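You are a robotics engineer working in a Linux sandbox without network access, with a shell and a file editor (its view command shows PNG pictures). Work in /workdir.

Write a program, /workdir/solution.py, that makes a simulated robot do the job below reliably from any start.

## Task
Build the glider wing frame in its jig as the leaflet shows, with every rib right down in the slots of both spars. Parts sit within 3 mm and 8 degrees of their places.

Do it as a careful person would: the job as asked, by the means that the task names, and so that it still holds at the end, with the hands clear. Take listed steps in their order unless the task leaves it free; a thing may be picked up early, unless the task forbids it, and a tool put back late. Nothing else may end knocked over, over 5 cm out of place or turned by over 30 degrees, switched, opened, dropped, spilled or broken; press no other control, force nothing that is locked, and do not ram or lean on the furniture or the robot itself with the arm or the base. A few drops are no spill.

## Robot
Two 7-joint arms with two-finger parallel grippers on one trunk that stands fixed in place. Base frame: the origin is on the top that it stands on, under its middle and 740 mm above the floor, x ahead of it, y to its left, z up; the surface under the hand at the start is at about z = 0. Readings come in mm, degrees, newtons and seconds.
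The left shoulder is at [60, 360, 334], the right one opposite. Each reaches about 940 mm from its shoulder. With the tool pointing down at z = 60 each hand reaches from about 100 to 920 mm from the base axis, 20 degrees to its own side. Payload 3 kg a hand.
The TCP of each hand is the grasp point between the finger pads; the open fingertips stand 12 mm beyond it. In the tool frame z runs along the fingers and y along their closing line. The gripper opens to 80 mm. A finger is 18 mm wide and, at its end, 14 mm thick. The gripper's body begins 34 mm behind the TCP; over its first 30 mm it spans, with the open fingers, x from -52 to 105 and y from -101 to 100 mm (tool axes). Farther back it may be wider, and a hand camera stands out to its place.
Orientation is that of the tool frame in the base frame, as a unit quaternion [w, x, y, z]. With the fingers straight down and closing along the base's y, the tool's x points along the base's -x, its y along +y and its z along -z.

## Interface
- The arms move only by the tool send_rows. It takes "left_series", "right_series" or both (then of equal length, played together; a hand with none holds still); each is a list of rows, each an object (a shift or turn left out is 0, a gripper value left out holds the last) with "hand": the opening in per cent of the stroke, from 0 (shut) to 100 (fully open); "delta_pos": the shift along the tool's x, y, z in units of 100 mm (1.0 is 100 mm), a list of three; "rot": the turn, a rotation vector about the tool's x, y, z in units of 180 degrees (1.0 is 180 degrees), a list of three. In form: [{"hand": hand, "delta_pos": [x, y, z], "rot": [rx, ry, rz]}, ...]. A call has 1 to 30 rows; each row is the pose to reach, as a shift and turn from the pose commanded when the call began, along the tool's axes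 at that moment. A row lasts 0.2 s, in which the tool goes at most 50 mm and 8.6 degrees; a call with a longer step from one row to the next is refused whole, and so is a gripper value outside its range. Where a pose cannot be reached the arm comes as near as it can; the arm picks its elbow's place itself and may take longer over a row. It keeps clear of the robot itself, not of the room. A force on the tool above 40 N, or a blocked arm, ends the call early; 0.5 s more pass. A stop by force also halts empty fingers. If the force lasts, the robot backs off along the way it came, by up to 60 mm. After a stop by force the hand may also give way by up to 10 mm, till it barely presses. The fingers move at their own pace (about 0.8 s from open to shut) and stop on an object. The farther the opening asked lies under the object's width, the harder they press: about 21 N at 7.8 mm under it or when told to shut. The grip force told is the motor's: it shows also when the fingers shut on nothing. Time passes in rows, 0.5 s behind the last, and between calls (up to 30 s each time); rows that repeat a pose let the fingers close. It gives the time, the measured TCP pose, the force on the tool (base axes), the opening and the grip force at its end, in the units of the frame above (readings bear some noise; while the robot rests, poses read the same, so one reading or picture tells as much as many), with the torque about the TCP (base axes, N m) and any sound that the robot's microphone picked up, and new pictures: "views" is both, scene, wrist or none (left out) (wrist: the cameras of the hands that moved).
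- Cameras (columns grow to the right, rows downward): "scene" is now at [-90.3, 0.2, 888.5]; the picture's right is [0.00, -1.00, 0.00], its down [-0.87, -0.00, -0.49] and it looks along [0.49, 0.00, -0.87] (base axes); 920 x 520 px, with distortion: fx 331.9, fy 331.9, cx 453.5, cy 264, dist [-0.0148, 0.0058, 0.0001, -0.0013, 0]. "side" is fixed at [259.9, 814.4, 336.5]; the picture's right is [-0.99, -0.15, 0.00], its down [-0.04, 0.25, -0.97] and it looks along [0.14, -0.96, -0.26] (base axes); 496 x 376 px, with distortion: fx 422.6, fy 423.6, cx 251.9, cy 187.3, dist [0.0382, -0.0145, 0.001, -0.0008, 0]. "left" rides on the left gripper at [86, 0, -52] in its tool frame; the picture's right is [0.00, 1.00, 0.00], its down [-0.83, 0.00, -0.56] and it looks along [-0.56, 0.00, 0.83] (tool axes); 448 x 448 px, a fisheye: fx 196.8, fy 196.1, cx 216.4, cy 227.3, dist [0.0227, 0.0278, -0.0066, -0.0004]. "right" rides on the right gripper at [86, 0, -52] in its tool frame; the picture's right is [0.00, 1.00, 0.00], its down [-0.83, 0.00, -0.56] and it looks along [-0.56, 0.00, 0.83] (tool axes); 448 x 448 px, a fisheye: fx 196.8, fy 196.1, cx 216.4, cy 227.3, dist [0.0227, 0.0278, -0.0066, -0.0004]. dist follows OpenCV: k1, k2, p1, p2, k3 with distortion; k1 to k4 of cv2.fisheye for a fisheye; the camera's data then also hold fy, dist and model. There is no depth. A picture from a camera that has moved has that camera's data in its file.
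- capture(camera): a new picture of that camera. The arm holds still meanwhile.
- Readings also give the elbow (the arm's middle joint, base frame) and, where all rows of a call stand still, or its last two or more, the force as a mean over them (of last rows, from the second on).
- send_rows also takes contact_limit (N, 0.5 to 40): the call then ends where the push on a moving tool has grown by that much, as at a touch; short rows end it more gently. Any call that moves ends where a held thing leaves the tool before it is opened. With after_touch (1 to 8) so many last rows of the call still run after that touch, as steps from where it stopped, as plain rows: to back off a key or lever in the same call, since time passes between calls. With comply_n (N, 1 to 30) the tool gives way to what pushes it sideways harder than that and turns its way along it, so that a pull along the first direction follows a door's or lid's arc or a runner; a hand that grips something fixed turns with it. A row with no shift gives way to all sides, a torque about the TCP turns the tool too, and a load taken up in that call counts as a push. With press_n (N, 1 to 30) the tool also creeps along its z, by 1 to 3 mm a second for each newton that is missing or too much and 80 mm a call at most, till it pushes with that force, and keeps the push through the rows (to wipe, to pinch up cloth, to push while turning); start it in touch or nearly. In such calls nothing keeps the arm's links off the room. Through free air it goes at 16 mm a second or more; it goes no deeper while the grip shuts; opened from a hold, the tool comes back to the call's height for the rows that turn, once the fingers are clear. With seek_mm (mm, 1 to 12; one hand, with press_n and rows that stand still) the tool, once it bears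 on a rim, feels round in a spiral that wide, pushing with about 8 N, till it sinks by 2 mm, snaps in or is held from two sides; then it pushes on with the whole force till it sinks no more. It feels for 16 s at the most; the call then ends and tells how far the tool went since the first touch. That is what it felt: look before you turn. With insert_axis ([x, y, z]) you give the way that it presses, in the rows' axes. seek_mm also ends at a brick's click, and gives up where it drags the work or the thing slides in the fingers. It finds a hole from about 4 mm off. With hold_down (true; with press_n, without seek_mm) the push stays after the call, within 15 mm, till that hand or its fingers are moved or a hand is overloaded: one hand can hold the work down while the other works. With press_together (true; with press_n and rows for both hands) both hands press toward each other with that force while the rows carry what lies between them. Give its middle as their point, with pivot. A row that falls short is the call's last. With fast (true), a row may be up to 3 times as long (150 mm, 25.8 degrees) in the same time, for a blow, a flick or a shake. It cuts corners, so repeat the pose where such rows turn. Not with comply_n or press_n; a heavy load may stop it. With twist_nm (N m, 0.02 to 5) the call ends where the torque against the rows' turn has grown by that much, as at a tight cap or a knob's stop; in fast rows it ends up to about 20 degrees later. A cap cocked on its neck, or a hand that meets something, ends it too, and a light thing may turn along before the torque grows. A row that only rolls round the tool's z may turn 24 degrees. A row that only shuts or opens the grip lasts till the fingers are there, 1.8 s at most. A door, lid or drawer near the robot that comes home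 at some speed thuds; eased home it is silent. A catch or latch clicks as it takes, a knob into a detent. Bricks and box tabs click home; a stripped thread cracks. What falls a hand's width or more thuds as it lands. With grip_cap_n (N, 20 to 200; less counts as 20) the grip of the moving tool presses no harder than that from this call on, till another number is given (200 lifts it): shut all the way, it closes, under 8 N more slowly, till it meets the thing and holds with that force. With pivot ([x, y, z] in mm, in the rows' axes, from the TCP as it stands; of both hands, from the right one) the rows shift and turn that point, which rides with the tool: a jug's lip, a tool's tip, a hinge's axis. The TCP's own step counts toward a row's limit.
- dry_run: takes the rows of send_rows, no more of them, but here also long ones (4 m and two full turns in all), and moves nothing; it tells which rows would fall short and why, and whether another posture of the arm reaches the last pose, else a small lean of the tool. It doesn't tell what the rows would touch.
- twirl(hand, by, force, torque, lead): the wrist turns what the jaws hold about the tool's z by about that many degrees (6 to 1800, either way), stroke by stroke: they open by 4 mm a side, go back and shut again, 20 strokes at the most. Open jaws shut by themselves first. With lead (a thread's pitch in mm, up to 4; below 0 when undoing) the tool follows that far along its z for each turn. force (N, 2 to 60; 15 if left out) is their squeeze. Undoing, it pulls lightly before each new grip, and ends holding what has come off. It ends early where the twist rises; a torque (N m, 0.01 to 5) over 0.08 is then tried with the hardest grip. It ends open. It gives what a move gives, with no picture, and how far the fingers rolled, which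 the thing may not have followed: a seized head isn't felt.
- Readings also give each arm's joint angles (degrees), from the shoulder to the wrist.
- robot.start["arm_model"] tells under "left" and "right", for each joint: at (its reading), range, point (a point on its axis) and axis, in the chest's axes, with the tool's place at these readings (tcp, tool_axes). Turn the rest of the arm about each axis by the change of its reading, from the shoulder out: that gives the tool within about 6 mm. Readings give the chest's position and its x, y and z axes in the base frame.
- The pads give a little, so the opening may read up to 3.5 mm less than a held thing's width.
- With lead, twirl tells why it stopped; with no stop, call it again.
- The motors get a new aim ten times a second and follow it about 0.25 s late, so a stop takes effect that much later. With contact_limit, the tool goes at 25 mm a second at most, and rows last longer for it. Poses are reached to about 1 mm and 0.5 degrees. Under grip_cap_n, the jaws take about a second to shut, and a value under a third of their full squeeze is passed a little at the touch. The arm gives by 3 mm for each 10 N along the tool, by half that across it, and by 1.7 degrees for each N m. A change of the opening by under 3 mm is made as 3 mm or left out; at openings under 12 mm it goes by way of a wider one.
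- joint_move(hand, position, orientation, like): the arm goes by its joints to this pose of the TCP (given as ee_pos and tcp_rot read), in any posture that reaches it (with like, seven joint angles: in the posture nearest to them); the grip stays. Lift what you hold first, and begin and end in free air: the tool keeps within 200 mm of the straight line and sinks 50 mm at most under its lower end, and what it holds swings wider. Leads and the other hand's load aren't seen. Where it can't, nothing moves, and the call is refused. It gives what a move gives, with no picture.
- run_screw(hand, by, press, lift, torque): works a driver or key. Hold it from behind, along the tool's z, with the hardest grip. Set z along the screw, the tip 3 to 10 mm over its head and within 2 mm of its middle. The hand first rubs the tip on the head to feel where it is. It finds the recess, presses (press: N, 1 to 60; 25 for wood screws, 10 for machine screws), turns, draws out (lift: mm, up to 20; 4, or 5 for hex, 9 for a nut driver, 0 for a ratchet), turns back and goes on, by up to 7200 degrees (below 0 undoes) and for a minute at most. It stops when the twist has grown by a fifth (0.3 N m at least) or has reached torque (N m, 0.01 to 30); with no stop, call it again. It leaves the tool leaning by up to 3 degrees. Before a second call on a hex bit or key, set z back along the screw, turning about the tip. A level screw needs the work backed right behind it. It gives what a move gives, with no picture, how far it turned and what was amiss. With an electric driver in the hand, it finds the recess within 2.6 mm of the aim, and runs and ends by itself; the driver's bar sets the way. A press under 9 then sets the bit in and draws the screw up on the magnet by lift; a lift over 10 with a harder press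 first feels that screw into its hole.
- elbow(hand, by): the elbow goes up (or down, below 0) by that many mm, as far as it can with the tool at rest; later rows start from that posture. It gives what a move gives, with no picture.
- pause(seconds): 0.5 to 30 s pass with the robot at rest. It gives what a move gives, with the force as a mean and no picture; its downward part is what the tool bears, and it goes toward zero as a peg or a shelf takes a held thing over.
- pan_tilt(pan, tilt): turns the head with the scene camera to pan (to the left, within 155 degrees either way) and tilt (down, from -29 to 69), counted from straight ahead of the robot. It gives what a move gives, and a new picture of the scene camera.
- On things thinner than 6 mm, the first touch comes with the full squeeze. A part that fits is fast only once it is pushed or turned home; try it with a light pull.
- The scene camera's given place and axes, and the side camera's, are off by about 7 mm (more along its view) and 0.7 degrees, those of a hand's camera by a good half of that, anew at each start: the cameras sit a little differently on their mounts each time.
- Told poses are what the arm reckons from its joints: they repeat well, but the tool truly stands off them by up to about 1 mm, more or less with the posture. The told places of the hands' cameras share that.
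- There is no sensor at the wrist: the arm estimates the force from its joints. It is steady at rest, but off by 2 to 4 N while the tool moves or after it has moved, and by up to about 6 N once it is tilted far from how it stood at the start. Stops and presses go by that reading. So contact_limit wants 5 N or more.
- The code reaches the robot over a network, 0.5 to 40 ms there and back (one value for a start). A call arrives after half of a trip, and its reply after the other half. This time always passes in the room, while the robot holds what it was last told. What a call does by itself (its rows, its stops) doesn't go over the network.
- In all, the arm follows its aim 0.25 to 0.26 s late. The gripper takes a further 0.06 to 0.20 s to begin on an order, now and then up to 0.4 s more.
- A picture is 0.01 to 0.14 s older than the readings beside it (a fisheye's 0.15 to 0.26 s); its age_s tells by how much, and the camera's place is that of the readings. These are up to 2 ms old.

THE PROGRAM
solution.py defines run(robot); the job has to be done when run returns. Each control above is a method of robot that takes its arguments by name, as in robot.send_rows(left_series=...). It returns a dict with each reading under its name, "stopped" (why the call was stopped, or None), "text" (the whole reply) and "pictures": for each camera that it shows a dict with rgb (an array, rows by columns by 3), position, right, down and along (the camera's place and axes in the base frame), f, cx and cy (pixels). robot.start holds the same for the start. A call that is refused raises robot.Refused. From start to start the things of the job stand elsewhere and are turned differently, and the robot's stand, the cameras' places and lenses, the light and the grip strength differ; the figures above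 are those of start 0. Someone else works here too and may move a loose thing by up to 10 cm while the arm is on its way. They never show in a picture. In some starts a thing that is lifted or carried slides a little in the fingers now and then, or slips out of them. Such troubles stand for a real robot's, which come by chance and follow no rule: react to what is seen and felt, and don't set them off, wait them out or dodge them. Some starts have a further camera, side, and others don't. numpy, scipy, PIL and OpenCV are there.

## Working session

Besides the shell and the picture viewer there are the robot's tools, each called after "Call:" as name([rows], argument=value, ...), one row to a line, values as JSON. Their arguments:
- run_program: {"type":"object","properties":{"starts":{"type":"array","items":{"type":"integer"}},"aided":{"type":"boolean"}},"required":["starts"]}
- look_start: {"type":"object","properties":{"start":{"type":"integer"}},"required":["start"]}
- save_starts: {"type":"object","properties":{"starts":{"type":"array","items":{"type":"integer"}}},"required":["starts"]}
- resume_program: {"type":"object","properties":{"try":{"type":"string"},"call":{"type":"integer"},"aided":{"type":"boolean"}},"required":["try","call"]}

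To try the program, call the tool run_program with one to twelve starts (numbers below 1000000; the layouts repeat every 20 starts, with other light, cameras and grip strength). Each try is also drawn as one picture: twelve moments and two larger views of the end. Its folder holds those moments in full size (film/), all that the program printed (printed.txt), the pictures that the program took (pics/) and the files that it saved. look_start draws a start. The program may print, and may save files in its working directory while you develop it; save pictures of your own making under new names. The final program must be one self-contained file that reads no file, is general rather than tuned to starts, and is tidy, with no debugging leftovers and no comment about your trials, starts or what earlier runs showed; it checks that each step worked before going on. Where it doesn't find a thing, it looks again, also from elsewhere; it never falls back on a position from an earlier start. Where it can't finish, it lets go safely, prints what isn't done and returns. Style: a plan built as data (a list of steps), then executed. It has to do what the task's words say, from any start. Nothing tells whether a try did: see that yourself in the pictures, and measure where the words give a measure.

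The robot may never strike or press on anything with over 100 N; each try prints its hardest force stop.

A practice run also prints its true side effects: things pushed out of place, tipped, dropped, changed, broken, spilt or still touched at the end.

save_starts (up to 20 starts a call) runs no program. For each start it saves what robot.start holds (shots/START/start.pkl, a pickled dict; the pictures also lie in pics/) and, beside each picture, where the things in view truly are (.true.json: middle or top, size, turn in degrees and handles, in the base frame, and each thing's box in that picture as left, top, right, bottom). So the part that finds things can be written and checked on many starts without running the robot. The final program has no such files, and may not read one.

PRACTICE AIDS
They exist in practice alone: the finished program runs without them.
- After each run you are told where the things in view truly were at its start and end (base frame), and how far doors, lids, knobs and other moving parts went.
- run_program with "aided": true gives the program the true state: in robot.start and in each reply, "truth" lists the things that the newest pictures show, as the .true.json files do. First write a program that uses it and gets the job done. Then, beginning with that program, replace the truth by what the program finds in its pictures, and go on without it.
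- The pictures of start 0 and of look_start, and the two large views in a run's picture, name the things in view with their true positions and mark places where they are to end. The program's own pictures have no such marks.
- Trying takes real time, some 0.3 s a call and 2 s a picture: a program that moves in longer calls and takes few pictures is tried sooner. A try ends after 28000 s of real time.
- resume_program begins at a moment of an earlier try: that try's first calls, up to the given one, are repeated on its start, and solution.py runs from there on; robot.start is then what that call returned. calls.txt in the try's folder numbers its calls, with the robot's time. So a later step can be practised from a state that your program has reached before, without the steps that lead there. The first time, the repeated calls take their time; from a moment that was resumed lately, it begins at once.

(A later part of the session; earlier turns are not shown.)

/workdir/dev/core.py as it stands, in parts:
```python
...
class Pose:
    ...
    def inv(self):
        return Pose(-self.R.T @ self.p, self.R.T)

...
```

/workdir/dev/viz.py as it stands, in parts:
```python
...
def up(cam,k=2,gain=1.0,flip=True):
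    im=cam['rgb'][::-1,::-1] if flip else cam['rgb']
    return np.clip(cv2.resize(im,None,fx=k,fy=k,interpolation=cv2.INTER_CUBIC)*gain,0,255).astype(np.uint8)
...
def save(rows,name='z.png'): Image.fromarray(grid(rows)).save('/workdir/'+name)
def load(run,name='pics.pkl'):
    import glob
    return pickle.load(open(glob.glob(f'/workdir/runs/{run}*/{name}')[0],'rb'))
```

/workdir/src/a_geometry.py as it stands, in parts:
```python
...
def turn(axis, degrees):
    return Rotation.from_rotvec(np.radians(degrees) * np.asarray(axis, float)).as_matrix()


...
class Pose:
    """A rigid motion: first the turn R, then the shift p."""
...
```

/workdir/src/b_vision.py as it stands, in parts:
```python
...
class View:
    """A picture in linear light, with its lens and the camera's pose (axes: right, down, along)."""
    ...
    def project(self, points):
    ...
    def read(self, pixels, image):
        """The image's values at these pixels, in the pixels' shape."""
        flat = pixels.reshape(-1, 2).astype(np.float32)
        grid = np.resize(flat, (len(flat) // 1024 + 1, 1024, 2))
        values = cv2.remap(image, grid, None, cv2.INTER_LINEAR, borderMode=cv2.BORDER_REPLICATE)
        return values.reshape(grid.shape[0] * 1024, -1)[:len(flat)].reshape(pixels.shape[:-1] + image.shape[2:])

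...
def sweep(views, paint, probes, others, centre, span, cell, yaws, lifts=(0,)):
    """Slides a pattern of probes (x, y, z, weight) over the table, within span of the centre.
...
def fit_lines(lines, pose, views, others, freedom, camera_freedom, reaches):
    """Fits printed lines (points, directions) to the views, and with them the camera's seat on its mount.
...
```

```bash
cd /workdir; cat dev/base.py; cat dev/lib0.py; cat dev/lib1.py; cat dev/t_find.py; cat dev/viz.py; cat dev/cc.py
```

```text
class Spy:
    """logs changes of the truth"""
    def __init__(s, robot):
        s.r, s.start, s.known, s.tag, s.held, s.n = robot, robot.start, [], '', None, 0; s.see(robot.start)
    def see(s, r):
        from scipy.optimize import linear_sum_assignment as lsa
        T = [t for t in (r.get('truth') or []) if any(w in t['name'] for w in ('spar', 'rib', 'tube', 'saddle', 'leaflet', 'carton'))]
        if T and s.known:
            C = np.array([[np.linalg.norm(np.array(t['centre']) - k['centre']) + (1e5 if k['name'] != t['name'] else 0) + 20 * abs(max(k['size']) - max(t['size'])) for k in s.known] for t in T])
            pairs = {i: j for i, j in zip(*lsa(C)) if C[i, j] < 1e4}
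        else: pairs = {}
        for i, t in enumerate(T):
            if i not in pairs: s.known.append(dict(t)); continue
            k = s.known[pairs[i]]; c = np.array(t['centre'])
            if k is not s.held and (np.linalg.norm(c - k['centre']) > 6 or abs(t['tilt'] - k['tilt']) > 10): print('   !! moved', s.tag, r.get('t'), t['name'], k['centre'], k['yaw'], '->', t['centre'], t['yaw'], t['tilt'])
            k.update(t)
        s.n += 1
    def __getattr__(s, name):
        def f(**kw):
            r = getattr(s.r, name)(**kw); s.see(r)
            extra = [l for l in r['text'].split('\n') if any(w in l for w in ('leant', 'short', 'sound', 'thud', 'heard', 'left the', 'slid', 'slip', 'click'))]
            if extra or r['stopped']: print('   ##', s.tag, r['stopped'], extra)
            return r
        return f

def run(robot):
    robot = S = Spy(robot)
    EL, ER = Ex(robot, 'left', (0, 0, 0)), Ex(robot, 'right', (0, 0, 0))
    find = lambda name, near=None: min([k for k in S.known if k['name'] == name], key=lambda k: 0 if near is None else np.linalg.norm(np.array(k['centre']) - near))
    Y0 = find('main spar')['centre'][1]
    def park(E): E.mv([520, Y0 + (340 if E is EL else -340), 260], ori(0))
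    def rel(E, k, tag):
        A = E.A; print('   ', tag, 'rel', (np.array(k['centre']) - A.mp).round(0), k['yaw'], k['tilt'], 'gap', A.gap)
    def push(E, h, goal, limit, step=3, rows=2, wig=None):
        A = E.A; out = []; fix = np.zeros(2); z0 = 99; tries = 0
        for _ in range(16):
            fix = (fix - 0.5 * (A.mp - E.home)[:2]).clip(-1, 1)
            E.go([fix[0], fix[1], h], rows, quiet=True); z = A.mp[2] - E.home[2]; out.append('%.1f/%.0f' % (z, A.force[2]))
            if z < goal + .7: break
            if wig and A.force[2] > 15 and z0 - z < 1 and tries < 3:
                tries += 1; a = .6 + .6 * tries
                for o in ([a, 0], [-a, 0], [0, 0]) if z < 15 else ([0, a], [0, -a], [0, 0]):
                    E.go([fix[0] + o[0], fix[1] + o[1], h], 2, quiet=True); z = A.mp[2] - E.home[2]; out.append('(%.1f)' % z)
                    if z < z0 - 2: break
                if z < goal + .7: break
            elif A.force[2] > limit: break
            z0 = z; h -= min(step, max(1.2, z - goal)) if A.force[2] < 17 or not wig else 1
        print('   push', ' '.join(out))
    for E in (EL, ER): E.mv(E.A.p + [-100, 0, 20]); park(E)
    robot.pan_tilt(pan=-5, tilt=62)
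    E = EL; A = E.A; E.mv([420, Y0 + 250, 260]); E.mv([400, Y0, 150], ori(-90), hand=20)
    def long(name, h, tilt, X, seat, up):
        S.tag = name; k = find(name); c = np.array(k['centre']); yaw = (k['yaw'] + 180) % 180 - 180
        R = rot('y', -tilt) @ ori(yaw); ax = -R[:, 2]
        g = c - [0, 0, h / 2] + ax * up + [0, 0, 2.5 * np.sin(np.radians(tilt))]
        E.mv(g + ax * 60, R, hand=22 if h > 8 else 14); E.mv(g + ax * 20); E.mv(g, step=10, hold=1); E.mv(hand=0, hold=3); S.held = k; rel(E, k, name + ' gripped')
        if A.gap < 2: print('   EMPTY'); S.held = None; E.mv(A.p + ax * 60, hand=20); return
        E.mv(A.p + ax * 15, step=5); E.mv(A.p + ax * 30, step=15); rel(E, k, 'lifted')
        E.mv([X, Y0, seat + up + 40], ori(-90), step=30); E.home = np.array([X, Y0, seat + up]); E.go([0, 0, 14], 3, quiet=True); rel(E, k, 'above')
        push(E, 10, -3, 12, rows=3)
        E.mv(A.mp + [0, 0, .5]); E.mv(hand=13, hold=2); E.mv(A.p + [0, 0, 60], hand=20); S.held = None; print(name, k['centre'], k['yaw'], k['tilt'])
    long('rear spar', 14, 8, 317, 9, 14); long('main spar', 20, 22, 255, 9, 20)
    E.mv([400, Y0 + 200, 130], ori(0))
    for E, y, Yt, H, Hr in ((EL, 300, -30, 31, 23.2), (ER, -345, 30, 31, 23.2), (EL, 255, -90, 29, 20.3), (ER, -255, 90, 29, 20.3), (EL, 345, -150, 27, 17.3), (ER, -300, 150, 27, 17.3)):
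        A = E.A; S.tag = f'rib {y}'; k = find('wing rib', [370, Y0 + y, 23]); pre = 3.5
        g = np.array([335, Y0 + y, 38.])
        E.mv(g + [40, 0, 70], ori(0, 14), hand=20); E.mv(g + [0, 0, 22]); E.mv(g, step=11, hold=1)
        E.mv(hand=0, hold=3); S.held = k; rel(E, k, S.tag + ' gripped'); grip = A.mp - [335, Y0 + y, 8]; grip[1] = 0; E.mv(g + [10, 0, 50], step=15); rel(E, k, 'lifted')
        E.home = np.array([255 + (.6 if E is EL else 0), Y0 + Yt, 9]) + rot('y', -pre) @ grip
        E.mv([g[0], Y0 + Yt / 2, g[2] + 50], step=30); E.mv(E.home + [0, 0, 50], ori(0, 14 - pre), step=30)
        E.go([0, 0, 24], 3, quiet=True); rel(E, k, 'above')
        push(E, 18, 5.5, 24, wig=True)
        E.mv(A.mp + [0, 0, .5]); E.mv(hand=14, hold=2); E.mv(A.p + [0, 0, 20], ori(0, 10)); E.mv(hand=0, hold=2)
        for x, top, start, goal in ((64, Hr, 9, 2.5), (-3, H + 1.2, 4, -4), (64, Hr, 2, -4)):
            E.home = np.array([255 + x, Y0 + Yt, 9 + top + 11.8])
            E.mv([E.home[0], E.home[1], A.p[2]]); E.go([0, 0, start + 3], 3, quiet=True)
            push(E, start, goal, 20, rows=4)
            E.mv([E.home[0], E.home[1], 9 + H + 12 + 12])
        S.held = None; print(S.tag, k['centre'], k['yaw'], k['tilt'], k['foot_top_z'])
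        E.mv([375, Y0 + Yt / 2, 110]); E.mv([400, Y0 + np.sign(y) * 300, 120]); park(E)
    E = EL; A = E.A; E.mv([420, Y0 + 250, 260]); E.mv([400, Y0, 150], ori(-90), hand=20)
    long('carbon tube', 8, 0, 277, 28, 15)
    E.mv([400, Y0 + 250, 200]); park(E)
    E = ER; A = E.A; S.tag = 'saddle'; k = find('servo saddle'); lf = find('leaflet')
    E.mv([500, Y0 - 320, 200], hand=40)
    c = np.array(k['centre']); yaw = (k['yaw'] + 90) % 180 - 90
    if c[0] > 520 and lf['centre'][1] - 210 - c[1] < 125: print('saddle near leaflet'); return
    E.mv([c[0], c[1], 120], ori(yaw)); c = np.array(k['centre']); yaw = (k['yaw'] + 90) % 180 - 90
    E.mv([c[0], c[1], 70], ori(yaw)); E.mv([c[0], c[1], 34], step=10); E.mv(hand=0, hold=3); S.held = k; rel(E, k, 'saddle gripped')
    E.mv(A.p + [0, 0, 60], step=15); E.mv([440, Y0 - 300, 100]); E.mv([317, Y0, 90], ori(90)); E.home = np.array([317, Y0, 43.]); E.go([0, 0, 30], 2, quiet=True); rel(E, k, 'above')
    push(E, 24, -4, 20, rows=3); E.mv(A.mp + [0, 0, .5]); E.mv(hand=25, hold=2); E.mv(A.p + [0, 0, 80]); print('saddle', k['centre'], k['yaw'], k['tilt'])
import numpy as np, cv2, pickle
from scipy.spatial.transform import Rotation as Rot

DOWN = np.array([[-1., 0, 0], [0, 1, 0], [0, 0, -1]])
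def rot(axis, deg):
    return Rot.from_euler(axis, deg, degrees=True).as_matrix()
def quat_R(q):
    return Rot.from_quat([q[1], q[2], q[3], q[0]]).as_matrix()

def project(cam, P):
    P = np.asarray(P, float)
    d = P - np.asarray(cam['position'])
    x, y, z = d @ np.asarray(cam['right']), d @ np.asarray(cam['down']), d @ np.asarray(cam['along'])
    k = cam['dist']
    if cam['model'] == 'fisheye':
        r = np.hypot(x, y) + 1e-9
        t = np.arctan2(r, z); t2 = t * t
        s = t * (1 + t2 * (k[0] + t2 * (k[1] + t2 * (k[2] + t2 * k[3])))) / r
        u, v = x * s, y * s
    else:
        x, y = x / z, y / z
        r2 = x * x + y * y
        s = 1 + r2 * (k[0] + r2 * (k[1] + r2 * k[4]))
        u = x * s + 2 * k[2] * x * y + k[3] * (r2 + 2 * x * x)
        v = y * s + k[2] * (r2 + 2 * y * y) + 2 * k[3] * x * y
    return np.stack([cam['cx'] + cam['f'] * u, cam['cy'] + cam['fy'] * v], -1)

def ray(cam, uv):
    uv = np.asarray(uv, float)
    u, v = (uv[..., 0] - cam['cx']) / cam['f'], (uv[..., 1] - cam['cy']) / cam['fy']
    k = cam['dist']
    if cam['model'] == 'fisheye':
        r = np.hypot(u, v) + 1e-12; t = r.copy()
        for _ in range(12):
            t2 = t * t
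            t = r / (1 + t2 * (k[0] + t2 * (k[1] + t2 * (k[2] + t2 * k[3]))))
        x, y, z = u / r * np.sin(t), v / r * np.sin(t), np.cos(t)
    else:
        x, y = u.copy(), v.copy()
        for _ in range(12):
            r2 = x * x + y * y
            s = 1 + r2 * (k[0] + r2 * (k[1] + r2 * k[4]))
            x, y = (u - 2 * k[2] * x * y - k[3] * (r2 + 2 * x * x)) / s, (v - k[2] * (r2 + 2 * y * y) - 2 * k[3] * x * y) / s
        z = np.ones_like(x)
    d = x[..., None] * np.asarray(cam['right']) + y[..., None] * np.asarray(cam['down']) + z[..., None] * np.asarray(cam['along'])
    return d / np.linalg.norm(d, axis=-1, keepdims=True)

def hit(cam, uv, axis, val):
    d = ray(cam, uv); p = np.asarray(cam['position'])
    return p + d * ((val - p[axis]) / d[..., axis])[..., None]

def ortho(cam, o, eu, ev, w, h, s):
    u, v = np.meshgrid(np.arange(int(w * s)) / s, np.arange(int(h * s)) / s)
    P = np.asarray(o, float) + u[..., None] * np.asarray(eu, float) + v[..., None] * np.asarray(ev, float)
    m = project(cam, P).astype(np.float32)
    return cv2.remap(cam['rgb'], m[..., 0], m[..., 1], cv2.INTER_CUBIC)

def tri(obs):
    A = np.zeros((3, 3)); b = np.zeros(3)
    for cam, uv in obs:
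        d = ray(cam, np.array(uv, float)); M = np.eye(3) - np.outer(d, d)
        A += M; b += M @ np.asarray(cam['position'])
    return np.linalg.solve(A, b)

class Arm:
    def __init__(s, robot, side):
        s.robot, s.side = robot, side
        s.read(robot.start); s.p, s.R = s.mp.copy(), s.mR.copy()
    def read(s, r):
        s.mp = np.array(r[s.side + '_ee_pos'], float); s.mR = quat_R(r[s.side + '_tcp_rot'])
        s.force = np.array(r[s.side + '_force']); s.gap = r[s.side + '_finger_gap']; s.last = r
    def move(s, p=None, R=None, hand=None, step=40., ang=8., hold=0, verbose=True, **kw):
        p = s.p if p is None else np.array(p, float); R = s.R if R is None else R
        while True:
            d = s.R.T @ (p - s.p); rv = Rot.from_matrix(s.R.T @ R).as_rotvec()
            n = max(1, int(np.ceil(max(np.linalg.norm(d) / step, np.degrees(np.linalg.norm(rv)) / ang))))
            fr = [(i + 1) / n for i in range(n)] + [1.] * hold
            part = fr[:30]
            rows = [dict(delta_pos=list(d * f / 100), rot=list(rv * f / np.pi), **({} if hand is None else {'hand': hand / 0.8})) for f in part]
            r = s.robot.send_rows(**{s.side + '_series': rows}, **kw)
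            s.read(r)
            s.p = s.p + s.R @ d * part[-1]; s.R = s.R @ Rot.from_rotvec(rv * part[-1]).as_matrix()
            if verbose:
                print(s.side, 't', r['t'], 'cmd', s.p.round(1), 'err', (s.mp - s.p).round(2), np.degrees(Rot.from_matrix(s.mR @ s.R.T).as_rotvec()).round(2), 'F', s.force, 'gap', s.gap, r['stopped'] or '')
            if r['stopped']:
                s.p, s.R = s.mp.copy(), s.mR.copy()
                return r
            if len(fr) <= 30:
                if 'contact_limit' not in kw and np.linalg.norm(d) > 1.5 and np.linalg.norm(s.mp - s.p) < 2.5: s.p = s.p + 0.4 * (s.mp - s.p)
                return r
    def snap(s):
        e0 = s.mp - s.p
        s.read(s.robot.pause(seconds=0.6))
        r = s.robot.capture(camera=s.side)
        r['pictures'][s.side]['errs'] = (e0, s.mp - s.p)
        c = r['pictures'][s.side]; c['tcp'] = s.mp.copy(); c['R'] = s.mR.copy()
        return c
    def cam_to(s, c, R, **kw):
        return s.move(np.array(c, float) - R @ np.array([86., 0, -52]), R, **kw)

def ori(yaw, pitch=0, roll=0):
    return rot('z', yaw) @ rot('y', pitch) @ rot('x', roll) @ DOWN

np.set_printoptions(suppress=True, precision=2, linewidth=170)
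HE = {'left': [-0.103, -2.614, 3.12, 0.113, 0.183, -0.151], 'right': [0.122, 2.717, -4.443, -0.216, 0.252, -0.032]}
OFF = dict(left=[.13,1.1,.72],right=[-1.95,.8,-.2])
MS,RS=spar_shape(20),spar_shape(14); RIB={'o':rib_shape(200,31),'w':rib_shape(180,29),'b':rib_shape(160,27)}
def V(A):
    c = A.snap(); v = View(c); v.pose = v.pose.nudged(np.array(HE[A.side])).shifted(-np.array(OFF[A.side]))
    v.hand = (hand_shape(A.gap), Pose(c['tcp'], c['R'])); return v, c
def fit(A, items, free):
    v, c = V(A); out = []
    for i in range(len(items)):
        po, sh = refine(*items[i], [v], items[:i] + items[i+1:], free[i]); out.append((po, sh)); items[i] = (items[i][0], po)
    return out, c
def rv(R): return np.degrees(Rotation.from_matrix(R).as_rotvec())
class Ex:
    def __init__(s, robot, side, home): s.robot, s.A, s.home = robot, Arm(robot, side), np.array(home, float)
    def mv(s, *a, **k): return s.A.move(*a, verbose=False, **k)
    def go(s, o, n=1, hold=0, quiet=False, **kw):
        A = s.A; p = s.home + o; d = A.R.T @ (p - A.p)
        rows = [dict(delta_pos=list(d * (i + 1) / n / 100)) for i in range(n)] + [dict(delta_pos=list(d / 100))] * hold
        r = s.robot.send_rows(**{A.side + '_series': rows}, **kw); A.read(r); A.p = A.mp.copy() if r['stopped'] else p
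        if not quiet: print('cmd', np.array(o, float), 'is', A.mp - s.home, 'F', A.force, 'T', r[A.side + '_wrist_torque'], (r['stopped'] or '')[:20])
    def pick(s, x, y, z=31):
        g = np.array([x, y, z], float); A = s.A
        s.mv(g + [0, 0, 70], ori(0), hand=20); s.mv(g + [0, 0, 22]); s.mv(g, step=11, hold=1)
        s.mv(hand=0, hold=3); s.grip = A.mp - [335, y, 8]; s.mv(g + [0, 0, 50], step=15); print('grip', s.grip)
    def truth(s, tag, near):
        T = s.robot.capture(camera='scene').get('truth')
        if T is None: return
        t = min([t for t in T if t['name'] == 'wing rib'], key=lambda t: np.linalg.norm(np.array(t['centre']) - near))
        print(tag, t['centre'], t['yaw'], t['tilt'], t['foot_top_z'], [(t['centre'], t['tilt']) for t in T if 'spar' in t['name']])
import sys,pickle,json,time,mk
exec(mk.src('c'))
np.set_printoptions(suppress=True,precision=2,linewidth=200)
KINDS=dict(tube=(BLACK,Shape(box(-170,170,-4,4,0,8))),main=(LIGHT_WOOD,spar_shape(20)),rear=(DARK_WOOD,spar_shape(14)),orange=(ORANGE,rib_shape(200,31)),white=(WHITE,rib_shape(180,29)),blue=(BLUE,rib_shape(160,27)),saddle=(YELLOW,Shape(box(-26,26,-20,20,0,17),box(-11,11,-6,6,17,35))))
for i in map(int,sys.argv[1:]):
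    s=pickle.load(open(f'/workdir/shots/{i}/start.pkl','rb')); v=View(s['pictures']['scene']); t=time.time()
    T={t['name']:t for t in json.load(open(f'/workdir/shots/{i}/pics/000_scene.true.json'))['things']}; Y0=T['main spar']['centre'][1]
    pk=sweep([v],GREEN,JIG_PATTERN,[],(450,0),400,3,np.arange(0,360,1.5),(9,))
    jig,sh=fit_lines(JIG_LINES,pk[0][1],[v],[],(5,5,0,0,0,2),[0]*6,(3,2))
    v.pose=Pose((255,Y0,9))*jig.inv()*v.pose
    _,sh2=fit_lines(JIG_LINES,Pose((255,Y0,9)),[v],[],[0]*6,[7,7,10,.5,.5,.5],(2,2))
    o='%d jig %.2f %.2f'%(i,pk[0][0],max(a for a,b in pk if abs(b.yaw)>90) if any(abs(b.yaw)>90 for a,b in pk) else 0)+str(jig.to(pk[0][1])[[0,1,5]].round())+'%.2f %.2f'%(sh,sh2)
    J=(JIG_SHAPE,Pose((255,Y0,9)))
    pk=sweep([v],INK,LEAFLET_PATTERN,[J],(550,0),300,4,range(-60,61,2)); lf,sh=fit_lines(LEAFLET_LINES,pk[0][1],[v],[],(10,10,0,0,0,3),[0]*6,(5,3,2))
    tr=np.array(T['leaflet']['centre'])-[96.5,0,133]
    print(o,' leaflet %.2f'%(pk[0][0]),(pk[0][1].p-tr)[:2].round(),(lf.p-tr)[:2].round(),round(lf.yaw-T['leaflet']['yaw']-90,1),'%.2f'%sh)
    if len(sys.argv)>8: continue
    for k,(paint,shape) in KINDS.items():
        pk=sweep([v],paint,top_pattern(shape,Pose()),[(LEAFLET_SHAPE,lf)],(450,Y0),430,3,np.arange(0,360 if k in('orange','white','blue') else 180,1.5),(8 if k!='saddle' else 0,))
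        print('  ',k,' '.join('%.2f(%d,%d,%d)'%(a,b.p[0],b.p[1]-Y0,b.yaw) for a,b in pk[:5]),'%.1fs'%(time.time()-t))
import sys; sys.path.insert(0,'/workdir/dev')
from lib0 import *
from PIL import Image
def top(cam,x0,x1,y0,y1,z,s=4,grid=10,gain=1.0):
    """x up, y left"""
    im=ortho(cam,(x1,y1,z),(0,-1,0),(-1,0,0),y1-y0,x1-x0,s)
    im=np.clip(im*gain,0,255).astype(np.uint8)
    for x in range(int(np.ceil(x0/grid))*grid,int(x1)+1,grid):
        v=int(round((x1-x)*s)); cv2.line(im,(0,v),(8,v),(255,255,0),1); cv2.putText(im,str(x),(10,v+4),0,0.35,(255,255,0),1)
    for y in range(int(np.ceil(y0/grid))*grid,int(y1)+1,grid):
        u=int(round((y1-y)*s)); cv2.line(im,(u,0),(u,8),(255,255,0),1); cv2.putText(im,str(y),(u-14,20),0,0.35,(255,255,0),1)
    return im
def plane(cam,axis,val,a0,a1,z0,z1,s=5,grid=10,gain=1.0):
    """vertical plane; axis 0: x=val, horizontal y (left=+); axis 1: y=val, horizontal x"""
    if axis==0: im=ortho(cam,(val,a1,z1),(0,-1,0),(0,0,-1),a1-a0,z1-z0,s); U=lambda a:(a1-a)*s
    else: im=ortho(cam,(a0,val,z1),(1,0,0),(0,0,-1),a1-a0,z1-z0,s); U=lambda a:(a-a0)*s
    im=np.clip(im*gain,0,255).astype(np.uint8)
    for z in range(int(np.ceil(z0/5))*5,int(z1)+1,5):
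        v=int(round((z1-z)*s)); cv2.line(im,(0,v),(8,v),(255,255,0),1); cv2.putText(im,str(z),(10,v+4),0,0.35,(255,255,0),1)
    for a in range(int(np.ceil(a0/grid))*grid,int(a1)+1,grid):
        u=int(round(U(a))); cv2.line(im,(u,0),(u,8),(255,255,0),1); cv2.putText(im,str(a),(u-14,20),0,0.35,(255,255,0),1)
    return im
def up(cam,k=2,gain=1.0,flip=True):
    im=cam['rgb'][::-1,::-1] if flip else cam['rgb']
    return np.clip(cv2.resize(im,None,fx=k,fy=k,interpolation=cv2.INTER_CUBIC)*gain,0,255).astype(np.uint8)
def grid(rows):
    rs=[]
    for r in rows:
        h=max(i.shape[0] for i in r); rs.append(np.hstack([np.pad(i,((0,h-i.shape[0]),(0,2),(0,0))) for i in r]))
    w=max(r.shape[1] for r in rs)
    return np.vstack([np.pad(r,((0,2),(0,w-r.shape[1]),(0,0))) for r in rs])
def save(rows,name='z.png'): Image.fromarray(grid(rows)).save('/workdir/'+name)
def load(run,name='pics.pkl'):
    import glob
    return pickle.load(open(glob.glob(f'/workdir/runs/{run}*/{name}')[0],'rb'))
from viz import *
import cal0,pickle
he={s:pickle.load(open(f'/workdir/dev/he0{s}.pkl','rb')) for s in('left','right')}
OFF=dict(left=[.13,1.1,.72],right=[-1.95,.8,-.2])
def C(c,side):
    c2=cal0.adj(c,he[side]); c2['position']=c2['position']-OFF[side]; return c2
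def local(cam,p,yaw):
    c=dict(cam); R=rot('z',yaw); c['position']=R.T@(np.array(cam['position'])-p)
    for k in('right','down','along'): c[k]=R.T@np.array(cam[k])
    return c
```

View /workdir/start0/pics/000_scene.png

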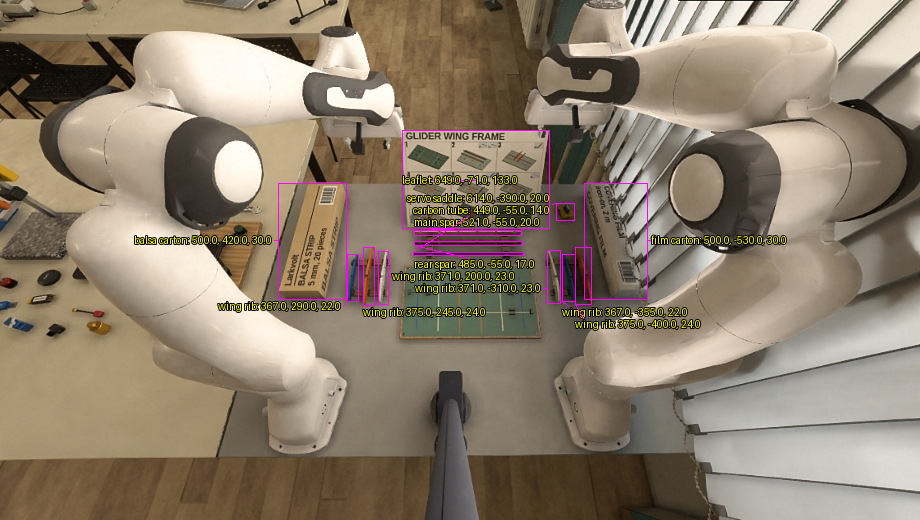

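```bash
cd /workdir; grep -n "def hand_shape" -A16 dev/core.py; cat dev/cal0.py; cat dev/e28.py; cat shots/0/pics/000_scene.true.json | head -c 3000; cat shots/0/pics/000_left.json
```

```text
243:def hand_shape(gap):
244-    """Palm and fingers in the tool frame, a little generous."""
245-    fingers = [box(-11, 11, *sorted((s * (gap / 2 - 0.3), s * (gap / 2 + 17))), -10, 13.5) for s in (-1, 1)]
246-    roots = [box(-12, 12, *sorted((s * (gap / 2 + 1), s * (gap / 2 + 28))), -36, -9) for s in (-1, 1)]
247-    return Shape(box(-30, 26, -104, 104, -110, -31), *fingers, *roots, spacing=100)
from viz import *
from scipy.optimize import least_squares
from scipy.ndimage import gaussian_filter1d
def adj(cam,he):
    c=dict(cam); A=np.array([cam['right'],cam['down'],cam['along']]).T
    c['position']=np.asarray(cam['position'])+A@he[:3]
    A=A@Rot.from_rotvec(np.radians(he[3:6])).as_matrix()
    c['right'],c['down'],c['along']=A.T
    return c
def samp(cam,P):
    m=project(cam,P).astype(np.float32)
    return cv2.remap(cam['rgb'].astype(np.float32),m[...,0],m[...,1],cv2.INTER_LINEAR),m
def ridge(cam,P,N,reach):
    s=0.25; o=np.arange(-reach-5,reach+5.01,s)
    Q=P[:,None]+N[:,None]*o[None,:,None]
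    T=np.cross(N,[0,0,1.])
    I=np.mean([samp(cam,Q+T[:,None]*t)[0] for t in(-1.5,0,1.5)],0)
    I=gaussian_filter1d(I,2.5,axis=1); k=int(4/s)
    a=I[:,k:-k]-I[:,:-2*k]; b=I[:,k:-k]-I[:,2*k:]
    r=np.sqrt(np.maximum((a*b).sum(-1),0))
    j=np.clip(r.argmax(1),1,r.shape[1]-2); i=np.arange(len(P))
    d=(r[i,j-1]-r[i,j+1])/(2*(r[i,j-1]-2*r[i,j]+r[i,j+1])-1e-9)
    off=o[k+j]+np.clip(d,-1,1)*s
    uv=project(cam,P+N*off[:,None])
    ok=(r[i,j]>12)&(np.hypot(uv[:,0]-cam['cx'],uv[:,1]-cam['cy'])<215)&(uv[:,1]<345)&~((uv[:,1]>280)&((uv[:,0]<150)|(uv[:,0]>280)))
    return uv,ok
def lines(g):
    P=[];N=[];K=[]
    for k,(y,c) in enumerate(zip(g[1:7],(160,180,200,200,180,160))):
        for x in np.arange(-.3*c+5,.7*c-4,5):
            if min(abs(x),abs(x-62))>6: P.append((x,y,0));N.append((0,1,0));K.append(k+1)
    for k,x in ((-1,0),(0,g[0])):
        for y in np.arange(-165,166,5):
            if abs((y+360)%60-30)>6 and abs(abs(y)-120)>16 and abs(y)<160: P.append((x,y,0));N.append((1,0,0));K.append(k)
    return np.array(P,float),np.array(N,float),np.array(K)
def calib(cams,he,J,g,free_g=True):
    for reach in(8,3,2):
        P,N,K=lines(g); Rj=rot('z',J[3]); obs=[]
        for c in cams:
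            uv,ok=ridge(adj(c,he),P@Rj.T+J[:3],N@Rj.T,reach); obs.append((uv[ok],N[ok],K[ok]))
        def res(x,split=False):
            he,J,gg=x[:6],x[6:10],x[10:]; Rj=rot('z',J[3]); out=[]
            for c,(uv,N,K) in zip(cams,obs):
                c=adj(c,he); W=hit(c,uv,2,J[2]); Q=(W-J[:3])@Rj
                e=(Q*N).sum(1)-np.where(K<0,0,gg[K])
                out.append(e*np.linalg.norm(project(c,W+N@Rj.T*.5)-uv,axis=1)*2)
            if split: return out
            return np.concatenate(out+[[(gg[1:].sum())*10],(gg-g)*(0 if free_g else 100)])
        x=least_squares(res,np.r_[he,J,g],loss='cauchy',f_scale=reach/6).x
        he,J,g=x[:6],x[6:10],x[10:]
    print('he',he.round(2),'J',J.round(2),'g',g.round(2),[(len(e),np.median(abs(e)).round(2)) for e in res(x,True)])
    return he,J,g
if __name__=='__main__':
    p=load('005'); p4=load('004')
    g=np.array([62,-150,-90,-30,30,90,150.])
    cams=[p[f'calL{i}'] for i in range(5)]+[p[n] for n in('clampA','clampB','clampC')]+[p4[n] for n in('jigL','jigM','jigR')]
    he,J,g2=calib(cams,np.zeros(6),np.array([258,-55,12,0.]),g)
    he,J,g=calib(cams,he,J,g,False)
    pickle.dump(he,open('/workdir/dev/he0L.pkl','wb'))
    for c in cams: print((c['R'].T@(c['position']-c['tcp'])).round(2), np.degrees(Rot.from_matrix(c['R'].T@np.array([c['right'],c['down'],c['along']]).T).as_rotvec()).round(2))

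def run(robot):
    L, R = Arm(robot, 'left'), Arm(robot, 'right'); P = {}
    def mv(A, *a, **k):
        r = A.move(*a, verbose=False, **k); e = np.linalg.norm(A.mp - A.p)
        if e > 3 or r['stopped']: print('off', e, r['stopped'], r['text'][-500:])
    def shot(A, name, other=None):
        c = A.snap(); c['side'] = A.side
        if other: c['other'] = (other.mp.copy(), other.mR.copy(), other.gap)
        P[name] = c
    for A, s in ((L, 1), (R, -1)): mv(A, A.p + [-100, 0, 20]); mv(A, [520, -55 + s * 340, 260], ori(0))
    P['scene'] = robot.pan_tilt(pan=-5, tilt=62)['pictures']['scene']
    # leaflet from its right side, saddle
    mv(R, [600, -400, 200], ori(0)); shot(R, 'lf0'); mv(R, [700, -400, 200], ori(0)); shot(R, 'lf1')
    mv(R, [760, -400, 190], ori(0)); shot(R, 'lf2')
    mv(R, [640, -410, 200], ori(0)); mv(R, [640, -410, 150], ori(0, 0, 15)); shot(R, 'lf3')
    mv(R, [450, -380, 200], ori(0)); mv(R, [420, -300, 100], ori(0, 10)); shot(R, 'rack0')
    mv(R, [400, -300, 130], ori(-70, 0)); shot(R, 'rack1')
    mv(R, [420, -170, 110], ori(0, 0)); shot(R, 'rack2')
    # the right hand seen by the left camera
    mv(R, [400, -170, 200], ori(0))
    mv(L, [420, 250, 260], ori(0)); mv(L, [400, 150, 230], ori(-90)); mv(L, [400, 60, 180], ori(-90, -40)); shot(L, 'h0', R)
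    for yaw in (45, 90, 135, 0, -45, -90):
        mv(R, R=ori(yaw)); shot(L, f'h{yaw}', R)
    mv(R, hand=20, hold=3); shot(L, 'hs', R)
    print(robot.dry_run(right_series=[dict(delta_pos=[0, 9, 0])]))
    pickle.dump(P, open('pics.pkl', 'wb'))
{"time_s": 0.0, "things": [{"name": "main spar", "centre": [521.0, -55.0, 20.0], "size": [340.0, 5.0, 20.0], "yaw": -90.0, "tilt": 0, "foot_top_z": [10.0, 30.0], "box": [414, 230, 521, 235]}, {"name": "rear spar", "centre": [485.0, -55.0, 17.0], "size": [340.0, 5.0, 14.0], "yaw": -90.0, "tilt": 0, "foot_top_z": [10.0, 24.0], "box": [414, 241, 522, 245]}, {"name": "wing rib", "centre": [367.0, 290.0, 22.0], "size": [6.0, 160.0, 27.0], "yaw": -90.0, "tilt": 0, "foot_top_z": [8.0, 35.0], "box": [347, 254, 358, 301]}, {"name": "wing rib", "centre": [375.0, 245.0, 24.0], "size": [6.0, 200.0, 31.0], "yaw": -90.0, "tilt": 0, "foot_top_z": [8.0, 39.0], "box": [363, 247, 374, 305]}, {"name": "wing rib", "centre": [371.0, 200.0, 23.0], "size": [6.0, 180.0, 29.0], "yaw": -90.0, "tilt": 0, "foot_top_z": [8.0, 37.0], "box": [378, 251, 388, 304]}, {"name": "wing rib", "centre": [371.0, -310.0, 23.0], "size": [6.0, 180.0, 29.0], "yaw": -90.0, "tilt": 0, "foot_top_z": [8.0, 37.0], "box": [547, 250, 560, 303]}, {"name": "wing rib", "centre": [367.0, -355.0, 22.0], "size": [6.0, 160.0, 27.0], "yaw": -90.0, "tilt": 0, "foot_top_z": [8.0, 35.0], "box": [562, 254, 575, 301]}, {"name": "wing rib", "centre": [375.0, -400.0, 24.0], "size": [6.0, 200.0, 31.0], "yaw": -90.0, "tilt": 0, "foot_top_z": [8.0, 39.0], "box": [575, 247, 591, 304]}, {"name": "carbon tube", "centre": [449.0, -55.0, 14.0], "size": [340.0, 8.0, 8.0], "yaw": -90.0, "tilt": 0, "foot_top_z": [10.0, 18.0], "box": [413, 252, 523, 255]}, {"name": "servo saddle", "centre": [614.0, -390.0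, 20.0], "size": [52.0, 40.0, 40.0], "yaw": -166.0, "tilt": 0, "foot_top_z": [0.0, 40.0], "box": [556, 203, 574, 220]}, {"name": "leaflet", "centre": [649.0, -71.0, 133.0], "size": [420.0, 193.0, 265.0], "yaw": -90.0, "tilt": 0, "foot_top_z": [0.0, 265.0], "box": [402, 130, 549, 228]}, {"name": "balsa carton", "centre": [500.0, 420.0, 30.0], "size": [400.0, 110.0, 60.0], "yaw": 0.0, "tilt": 0, "foot_top_z": [0.0, 60.0], "box": [278, 183, 346, 299]}, {"name": "film carton", "centre": [500.0, -530.0, 30.0], "size": [400.0, 110.0, 60.0], "yaw": 180.0, "tilt": 0, "foot_top_z": [0.0, 60.0], "box": [584, 183, 647, 299]}]}{"position": [557.3, 223.1, 319.9], "right": [0.0004, 1.0, -0.0005], "down": [0.8273, -0.0002, 0.5617], "along": [0.5617, -0.0006, -0.8273], "f": 196.8, "cx": 216.4, "cy": 227.3, "fy": 196.1, "dist": [0.0227, 0.0278, -0.0066, -0.0004], "model": "fisheye", "age_s": 0.245}
```

```bash
cd /workdir/dev; cat > t2.py <<'E'
from viz import *
P=load('028'); print(P.keys())
ims=[up(P[k],1.5) for k in P if k.startswith('lf')]
save([ims[:2],ims[2:4]])
for k in P:
    if 'tcp' in P[k]: print(k,P[k]['tcp'],P[k]['position'])
E
python t2.py
```

```text
dict_keys(['scene', 'lf0', 'lf1', 'lf2', 'lf3', 'rack0', 'rack1', 'rack2', 'h0', 'h45', 'h90', 'h135', 'h-45', 'h-90', 'hs'])
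lf0 [ 600.5 -399.9  199.8] [ 512.5 -399.1  251.5]
lf1 [ 699.8 -399.5  199.8] [ 611.8 -398.7  251.5]
lf2 [ 759.8 -399.7  189.6] [ 671.9 -399.1  241.2]
lf3 [ 640.4 -410.   150.2] [ 552.8 -422.8  199.9]
rack0 [ 420.  -300.    99.7] [ 342.3 -299.3  165.3]
rack1 [ 399.7 -300.   129.8] [ 368.8 -218.1  181.2]
rack2 [ 419.8 -170.   109.6] [ 332.  -168.8  160.8]
h0 [400.3  59.9 179.9] [401.2 160.6 164.6]
h45 [400.3  59.9 179.9] [401.3 160.7 164.6]
h90 [400.3  59.9 179.9] [401.3 160.7 164.6]
h135 [400.3  59.9 179.9] [401.3 160.7 164.6]
h-45 [400.3  59.9 179.9] [401.3 160.7 164.6]
h-90 [400.3  59.9 179.9] [401.3 160.7 164.6]
hs [400.3  59.9 179.9] [401.3 160.7 164.6]
```

View /workdir/z.png

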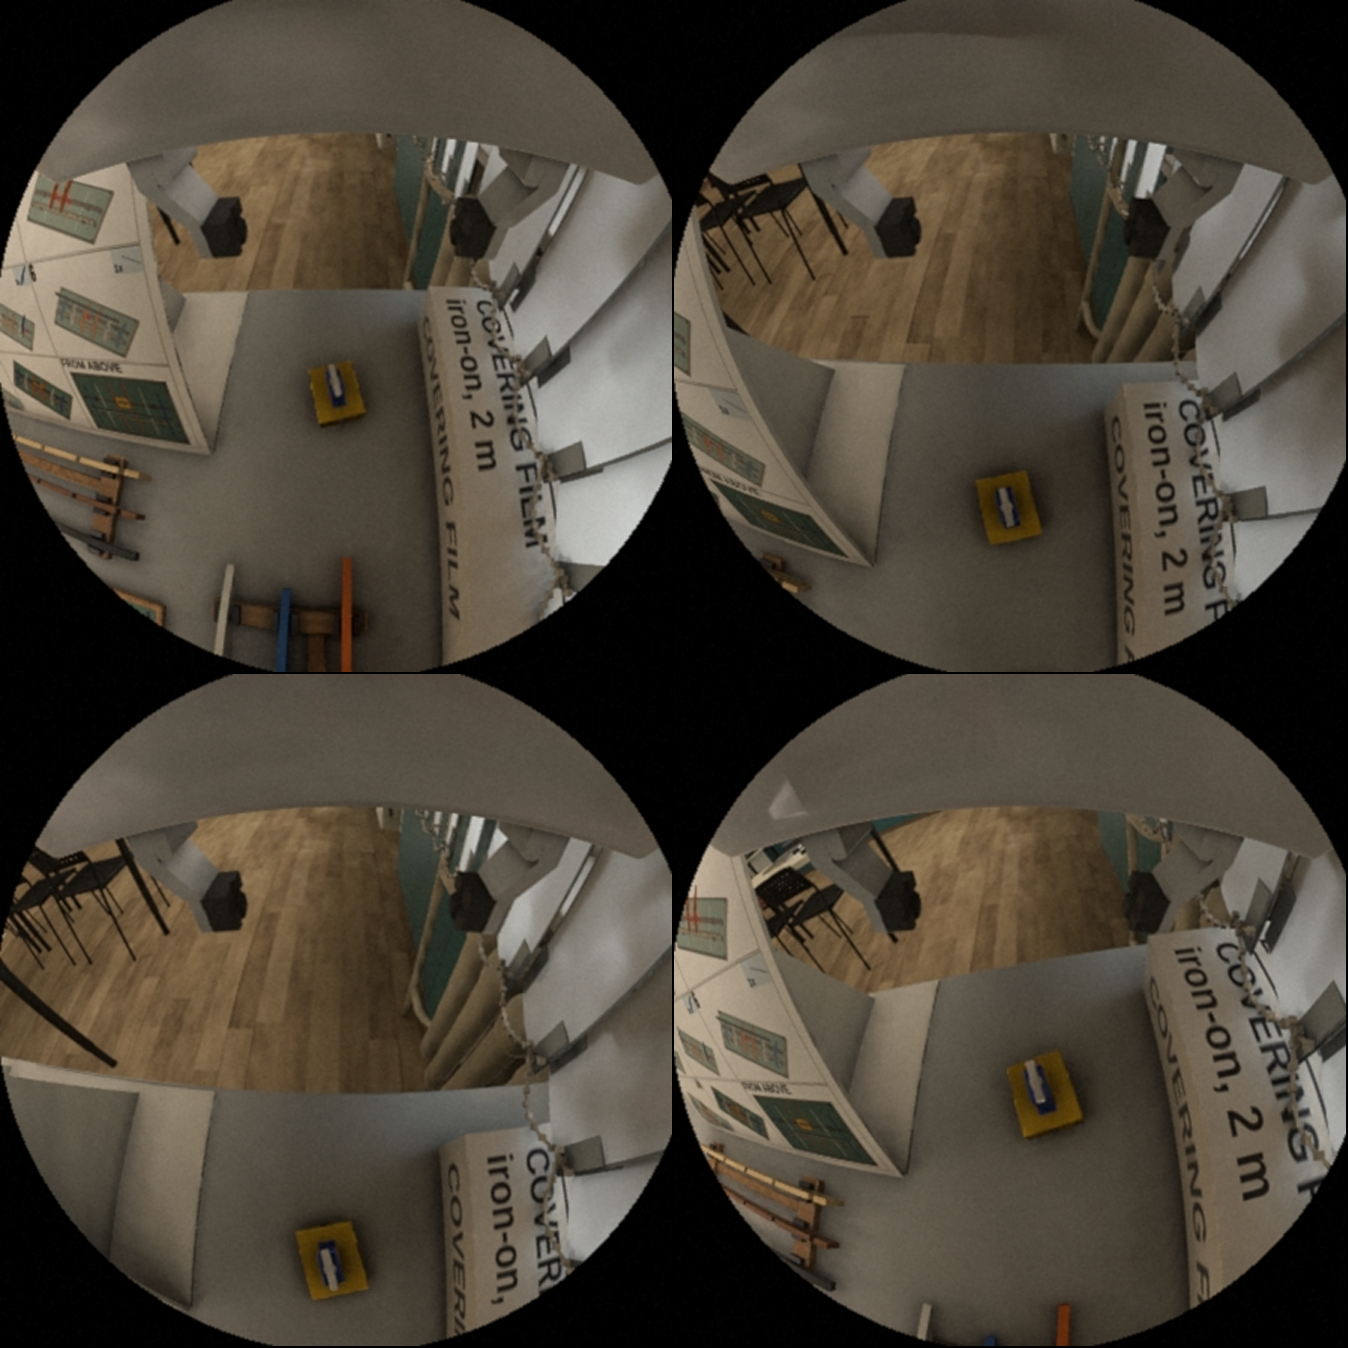

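```bash
cd /workdir/dev; cat > t3.py <<'E'
import sys,pickle,json,time,mk
from viz import save
exec(mk.src('c'))
np.set_printoptions(suppress=True,precision=2,linewidth=200)
ims=[]
for i in (0,2,5,9):
    s=pickle.load(open(f'/workdir/shots/{i}/start.pkl','rb')); v=View(s['pictures']['scene']); t=time.time()
    T={t['name']:t for t in json.load(open(f'/workdir/shots/{i}/pics/000_scene.true.json'))['things']}; Y0=T['main spar']['centre'][1]
    pk=sweep([v],GREEN,JIG_PATTERN,[],(450,0),400,3,np.arange(0,360,1.5),(9,))
    jig,sh=fit_lines(JIG_LINES,pk[0][1],[v],[],(5,5,0,0,0,2),[0]*6,(3,2))
    v.pose=Pose((255,Y0,9))*jig.inv()*v.pose
    _,sh2=fit_lines(JIG_LINES,Pose((255,Y0,9)),[v],[],[0]*6,[7,7,10,.5,.5,.5],(2,2))
    tr=Pose(np.array(T['leaflet']['centre'])-[96.5,0,133],turn(Z,T['leaflet']['yaw']+90)); print(T['leaflet'])
    k=1.6
    u,w=np.meshgrid(np.arange(320,-30,-1/k),np.arange(230,-230,-1/k),indexing='ij')
    P=(tr*SHEET)(np.stack([u,w,0*u],-1)); im=v.read(v.project(P),v.rgb).copy()
    for p in SHEET.inv()(LEAFLET_LINES[0]): cv2.circle(im,(int((230-p[1])*k),int((320-p[0])*k)),1,(255,0,0),-1)
    for p,w_ in zip(SHEET.inv()(LEAFLET_PATTERN[:,:3]),LEAFLET_PATTERN[:,3]): cv2.circle(im,(int((230-p[1])*k),int((320-p[0])*k)),3,(0,255,0) if w_>0 else (0,0,255),-1)
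    ims.append(im)
save([ims[:2],ims[2:]])
E
python t3.py
```

```text
{'name': 'leaflet', 'centre': [649.0, -71.0, 133.0], 'size': [420.0, 193.0, 265.0], 'yaw': -90.0, 'tilt': 0, 'foot_top_z': [0.0, 265.0], 'box': [402, 130, 549, 228]}
{'name': 'leaflet', 'centre': [644.0, -97.0, 133.0], 'size': [420.0, 193.0, 265.0], 'yaw': -91.0, 'tilt': 0, 'foot_top_z': [0.0, 265.0], 'box': [358, 138, 502, 246]}
{'name': 'leaflet', 'centre': [642.0, -67.0, 133.0], 'size': [420.0, 193.0, 265.0], 'yaw': -89.0, 'tilt': 0, 'foot_top_z': [0.0, 265.0], 'box': [351, 115, 543, 255]}
{'name': 'leaflet', 'centre': [647.0, -55.0, 133.0], 'size': [420.0, 193.0, 265.0], 'yaw': -90.0, 'tilt': 0, 'foot_top_z': [0.0, 265.0], 'box': [345, 113, 517, 243]}
```

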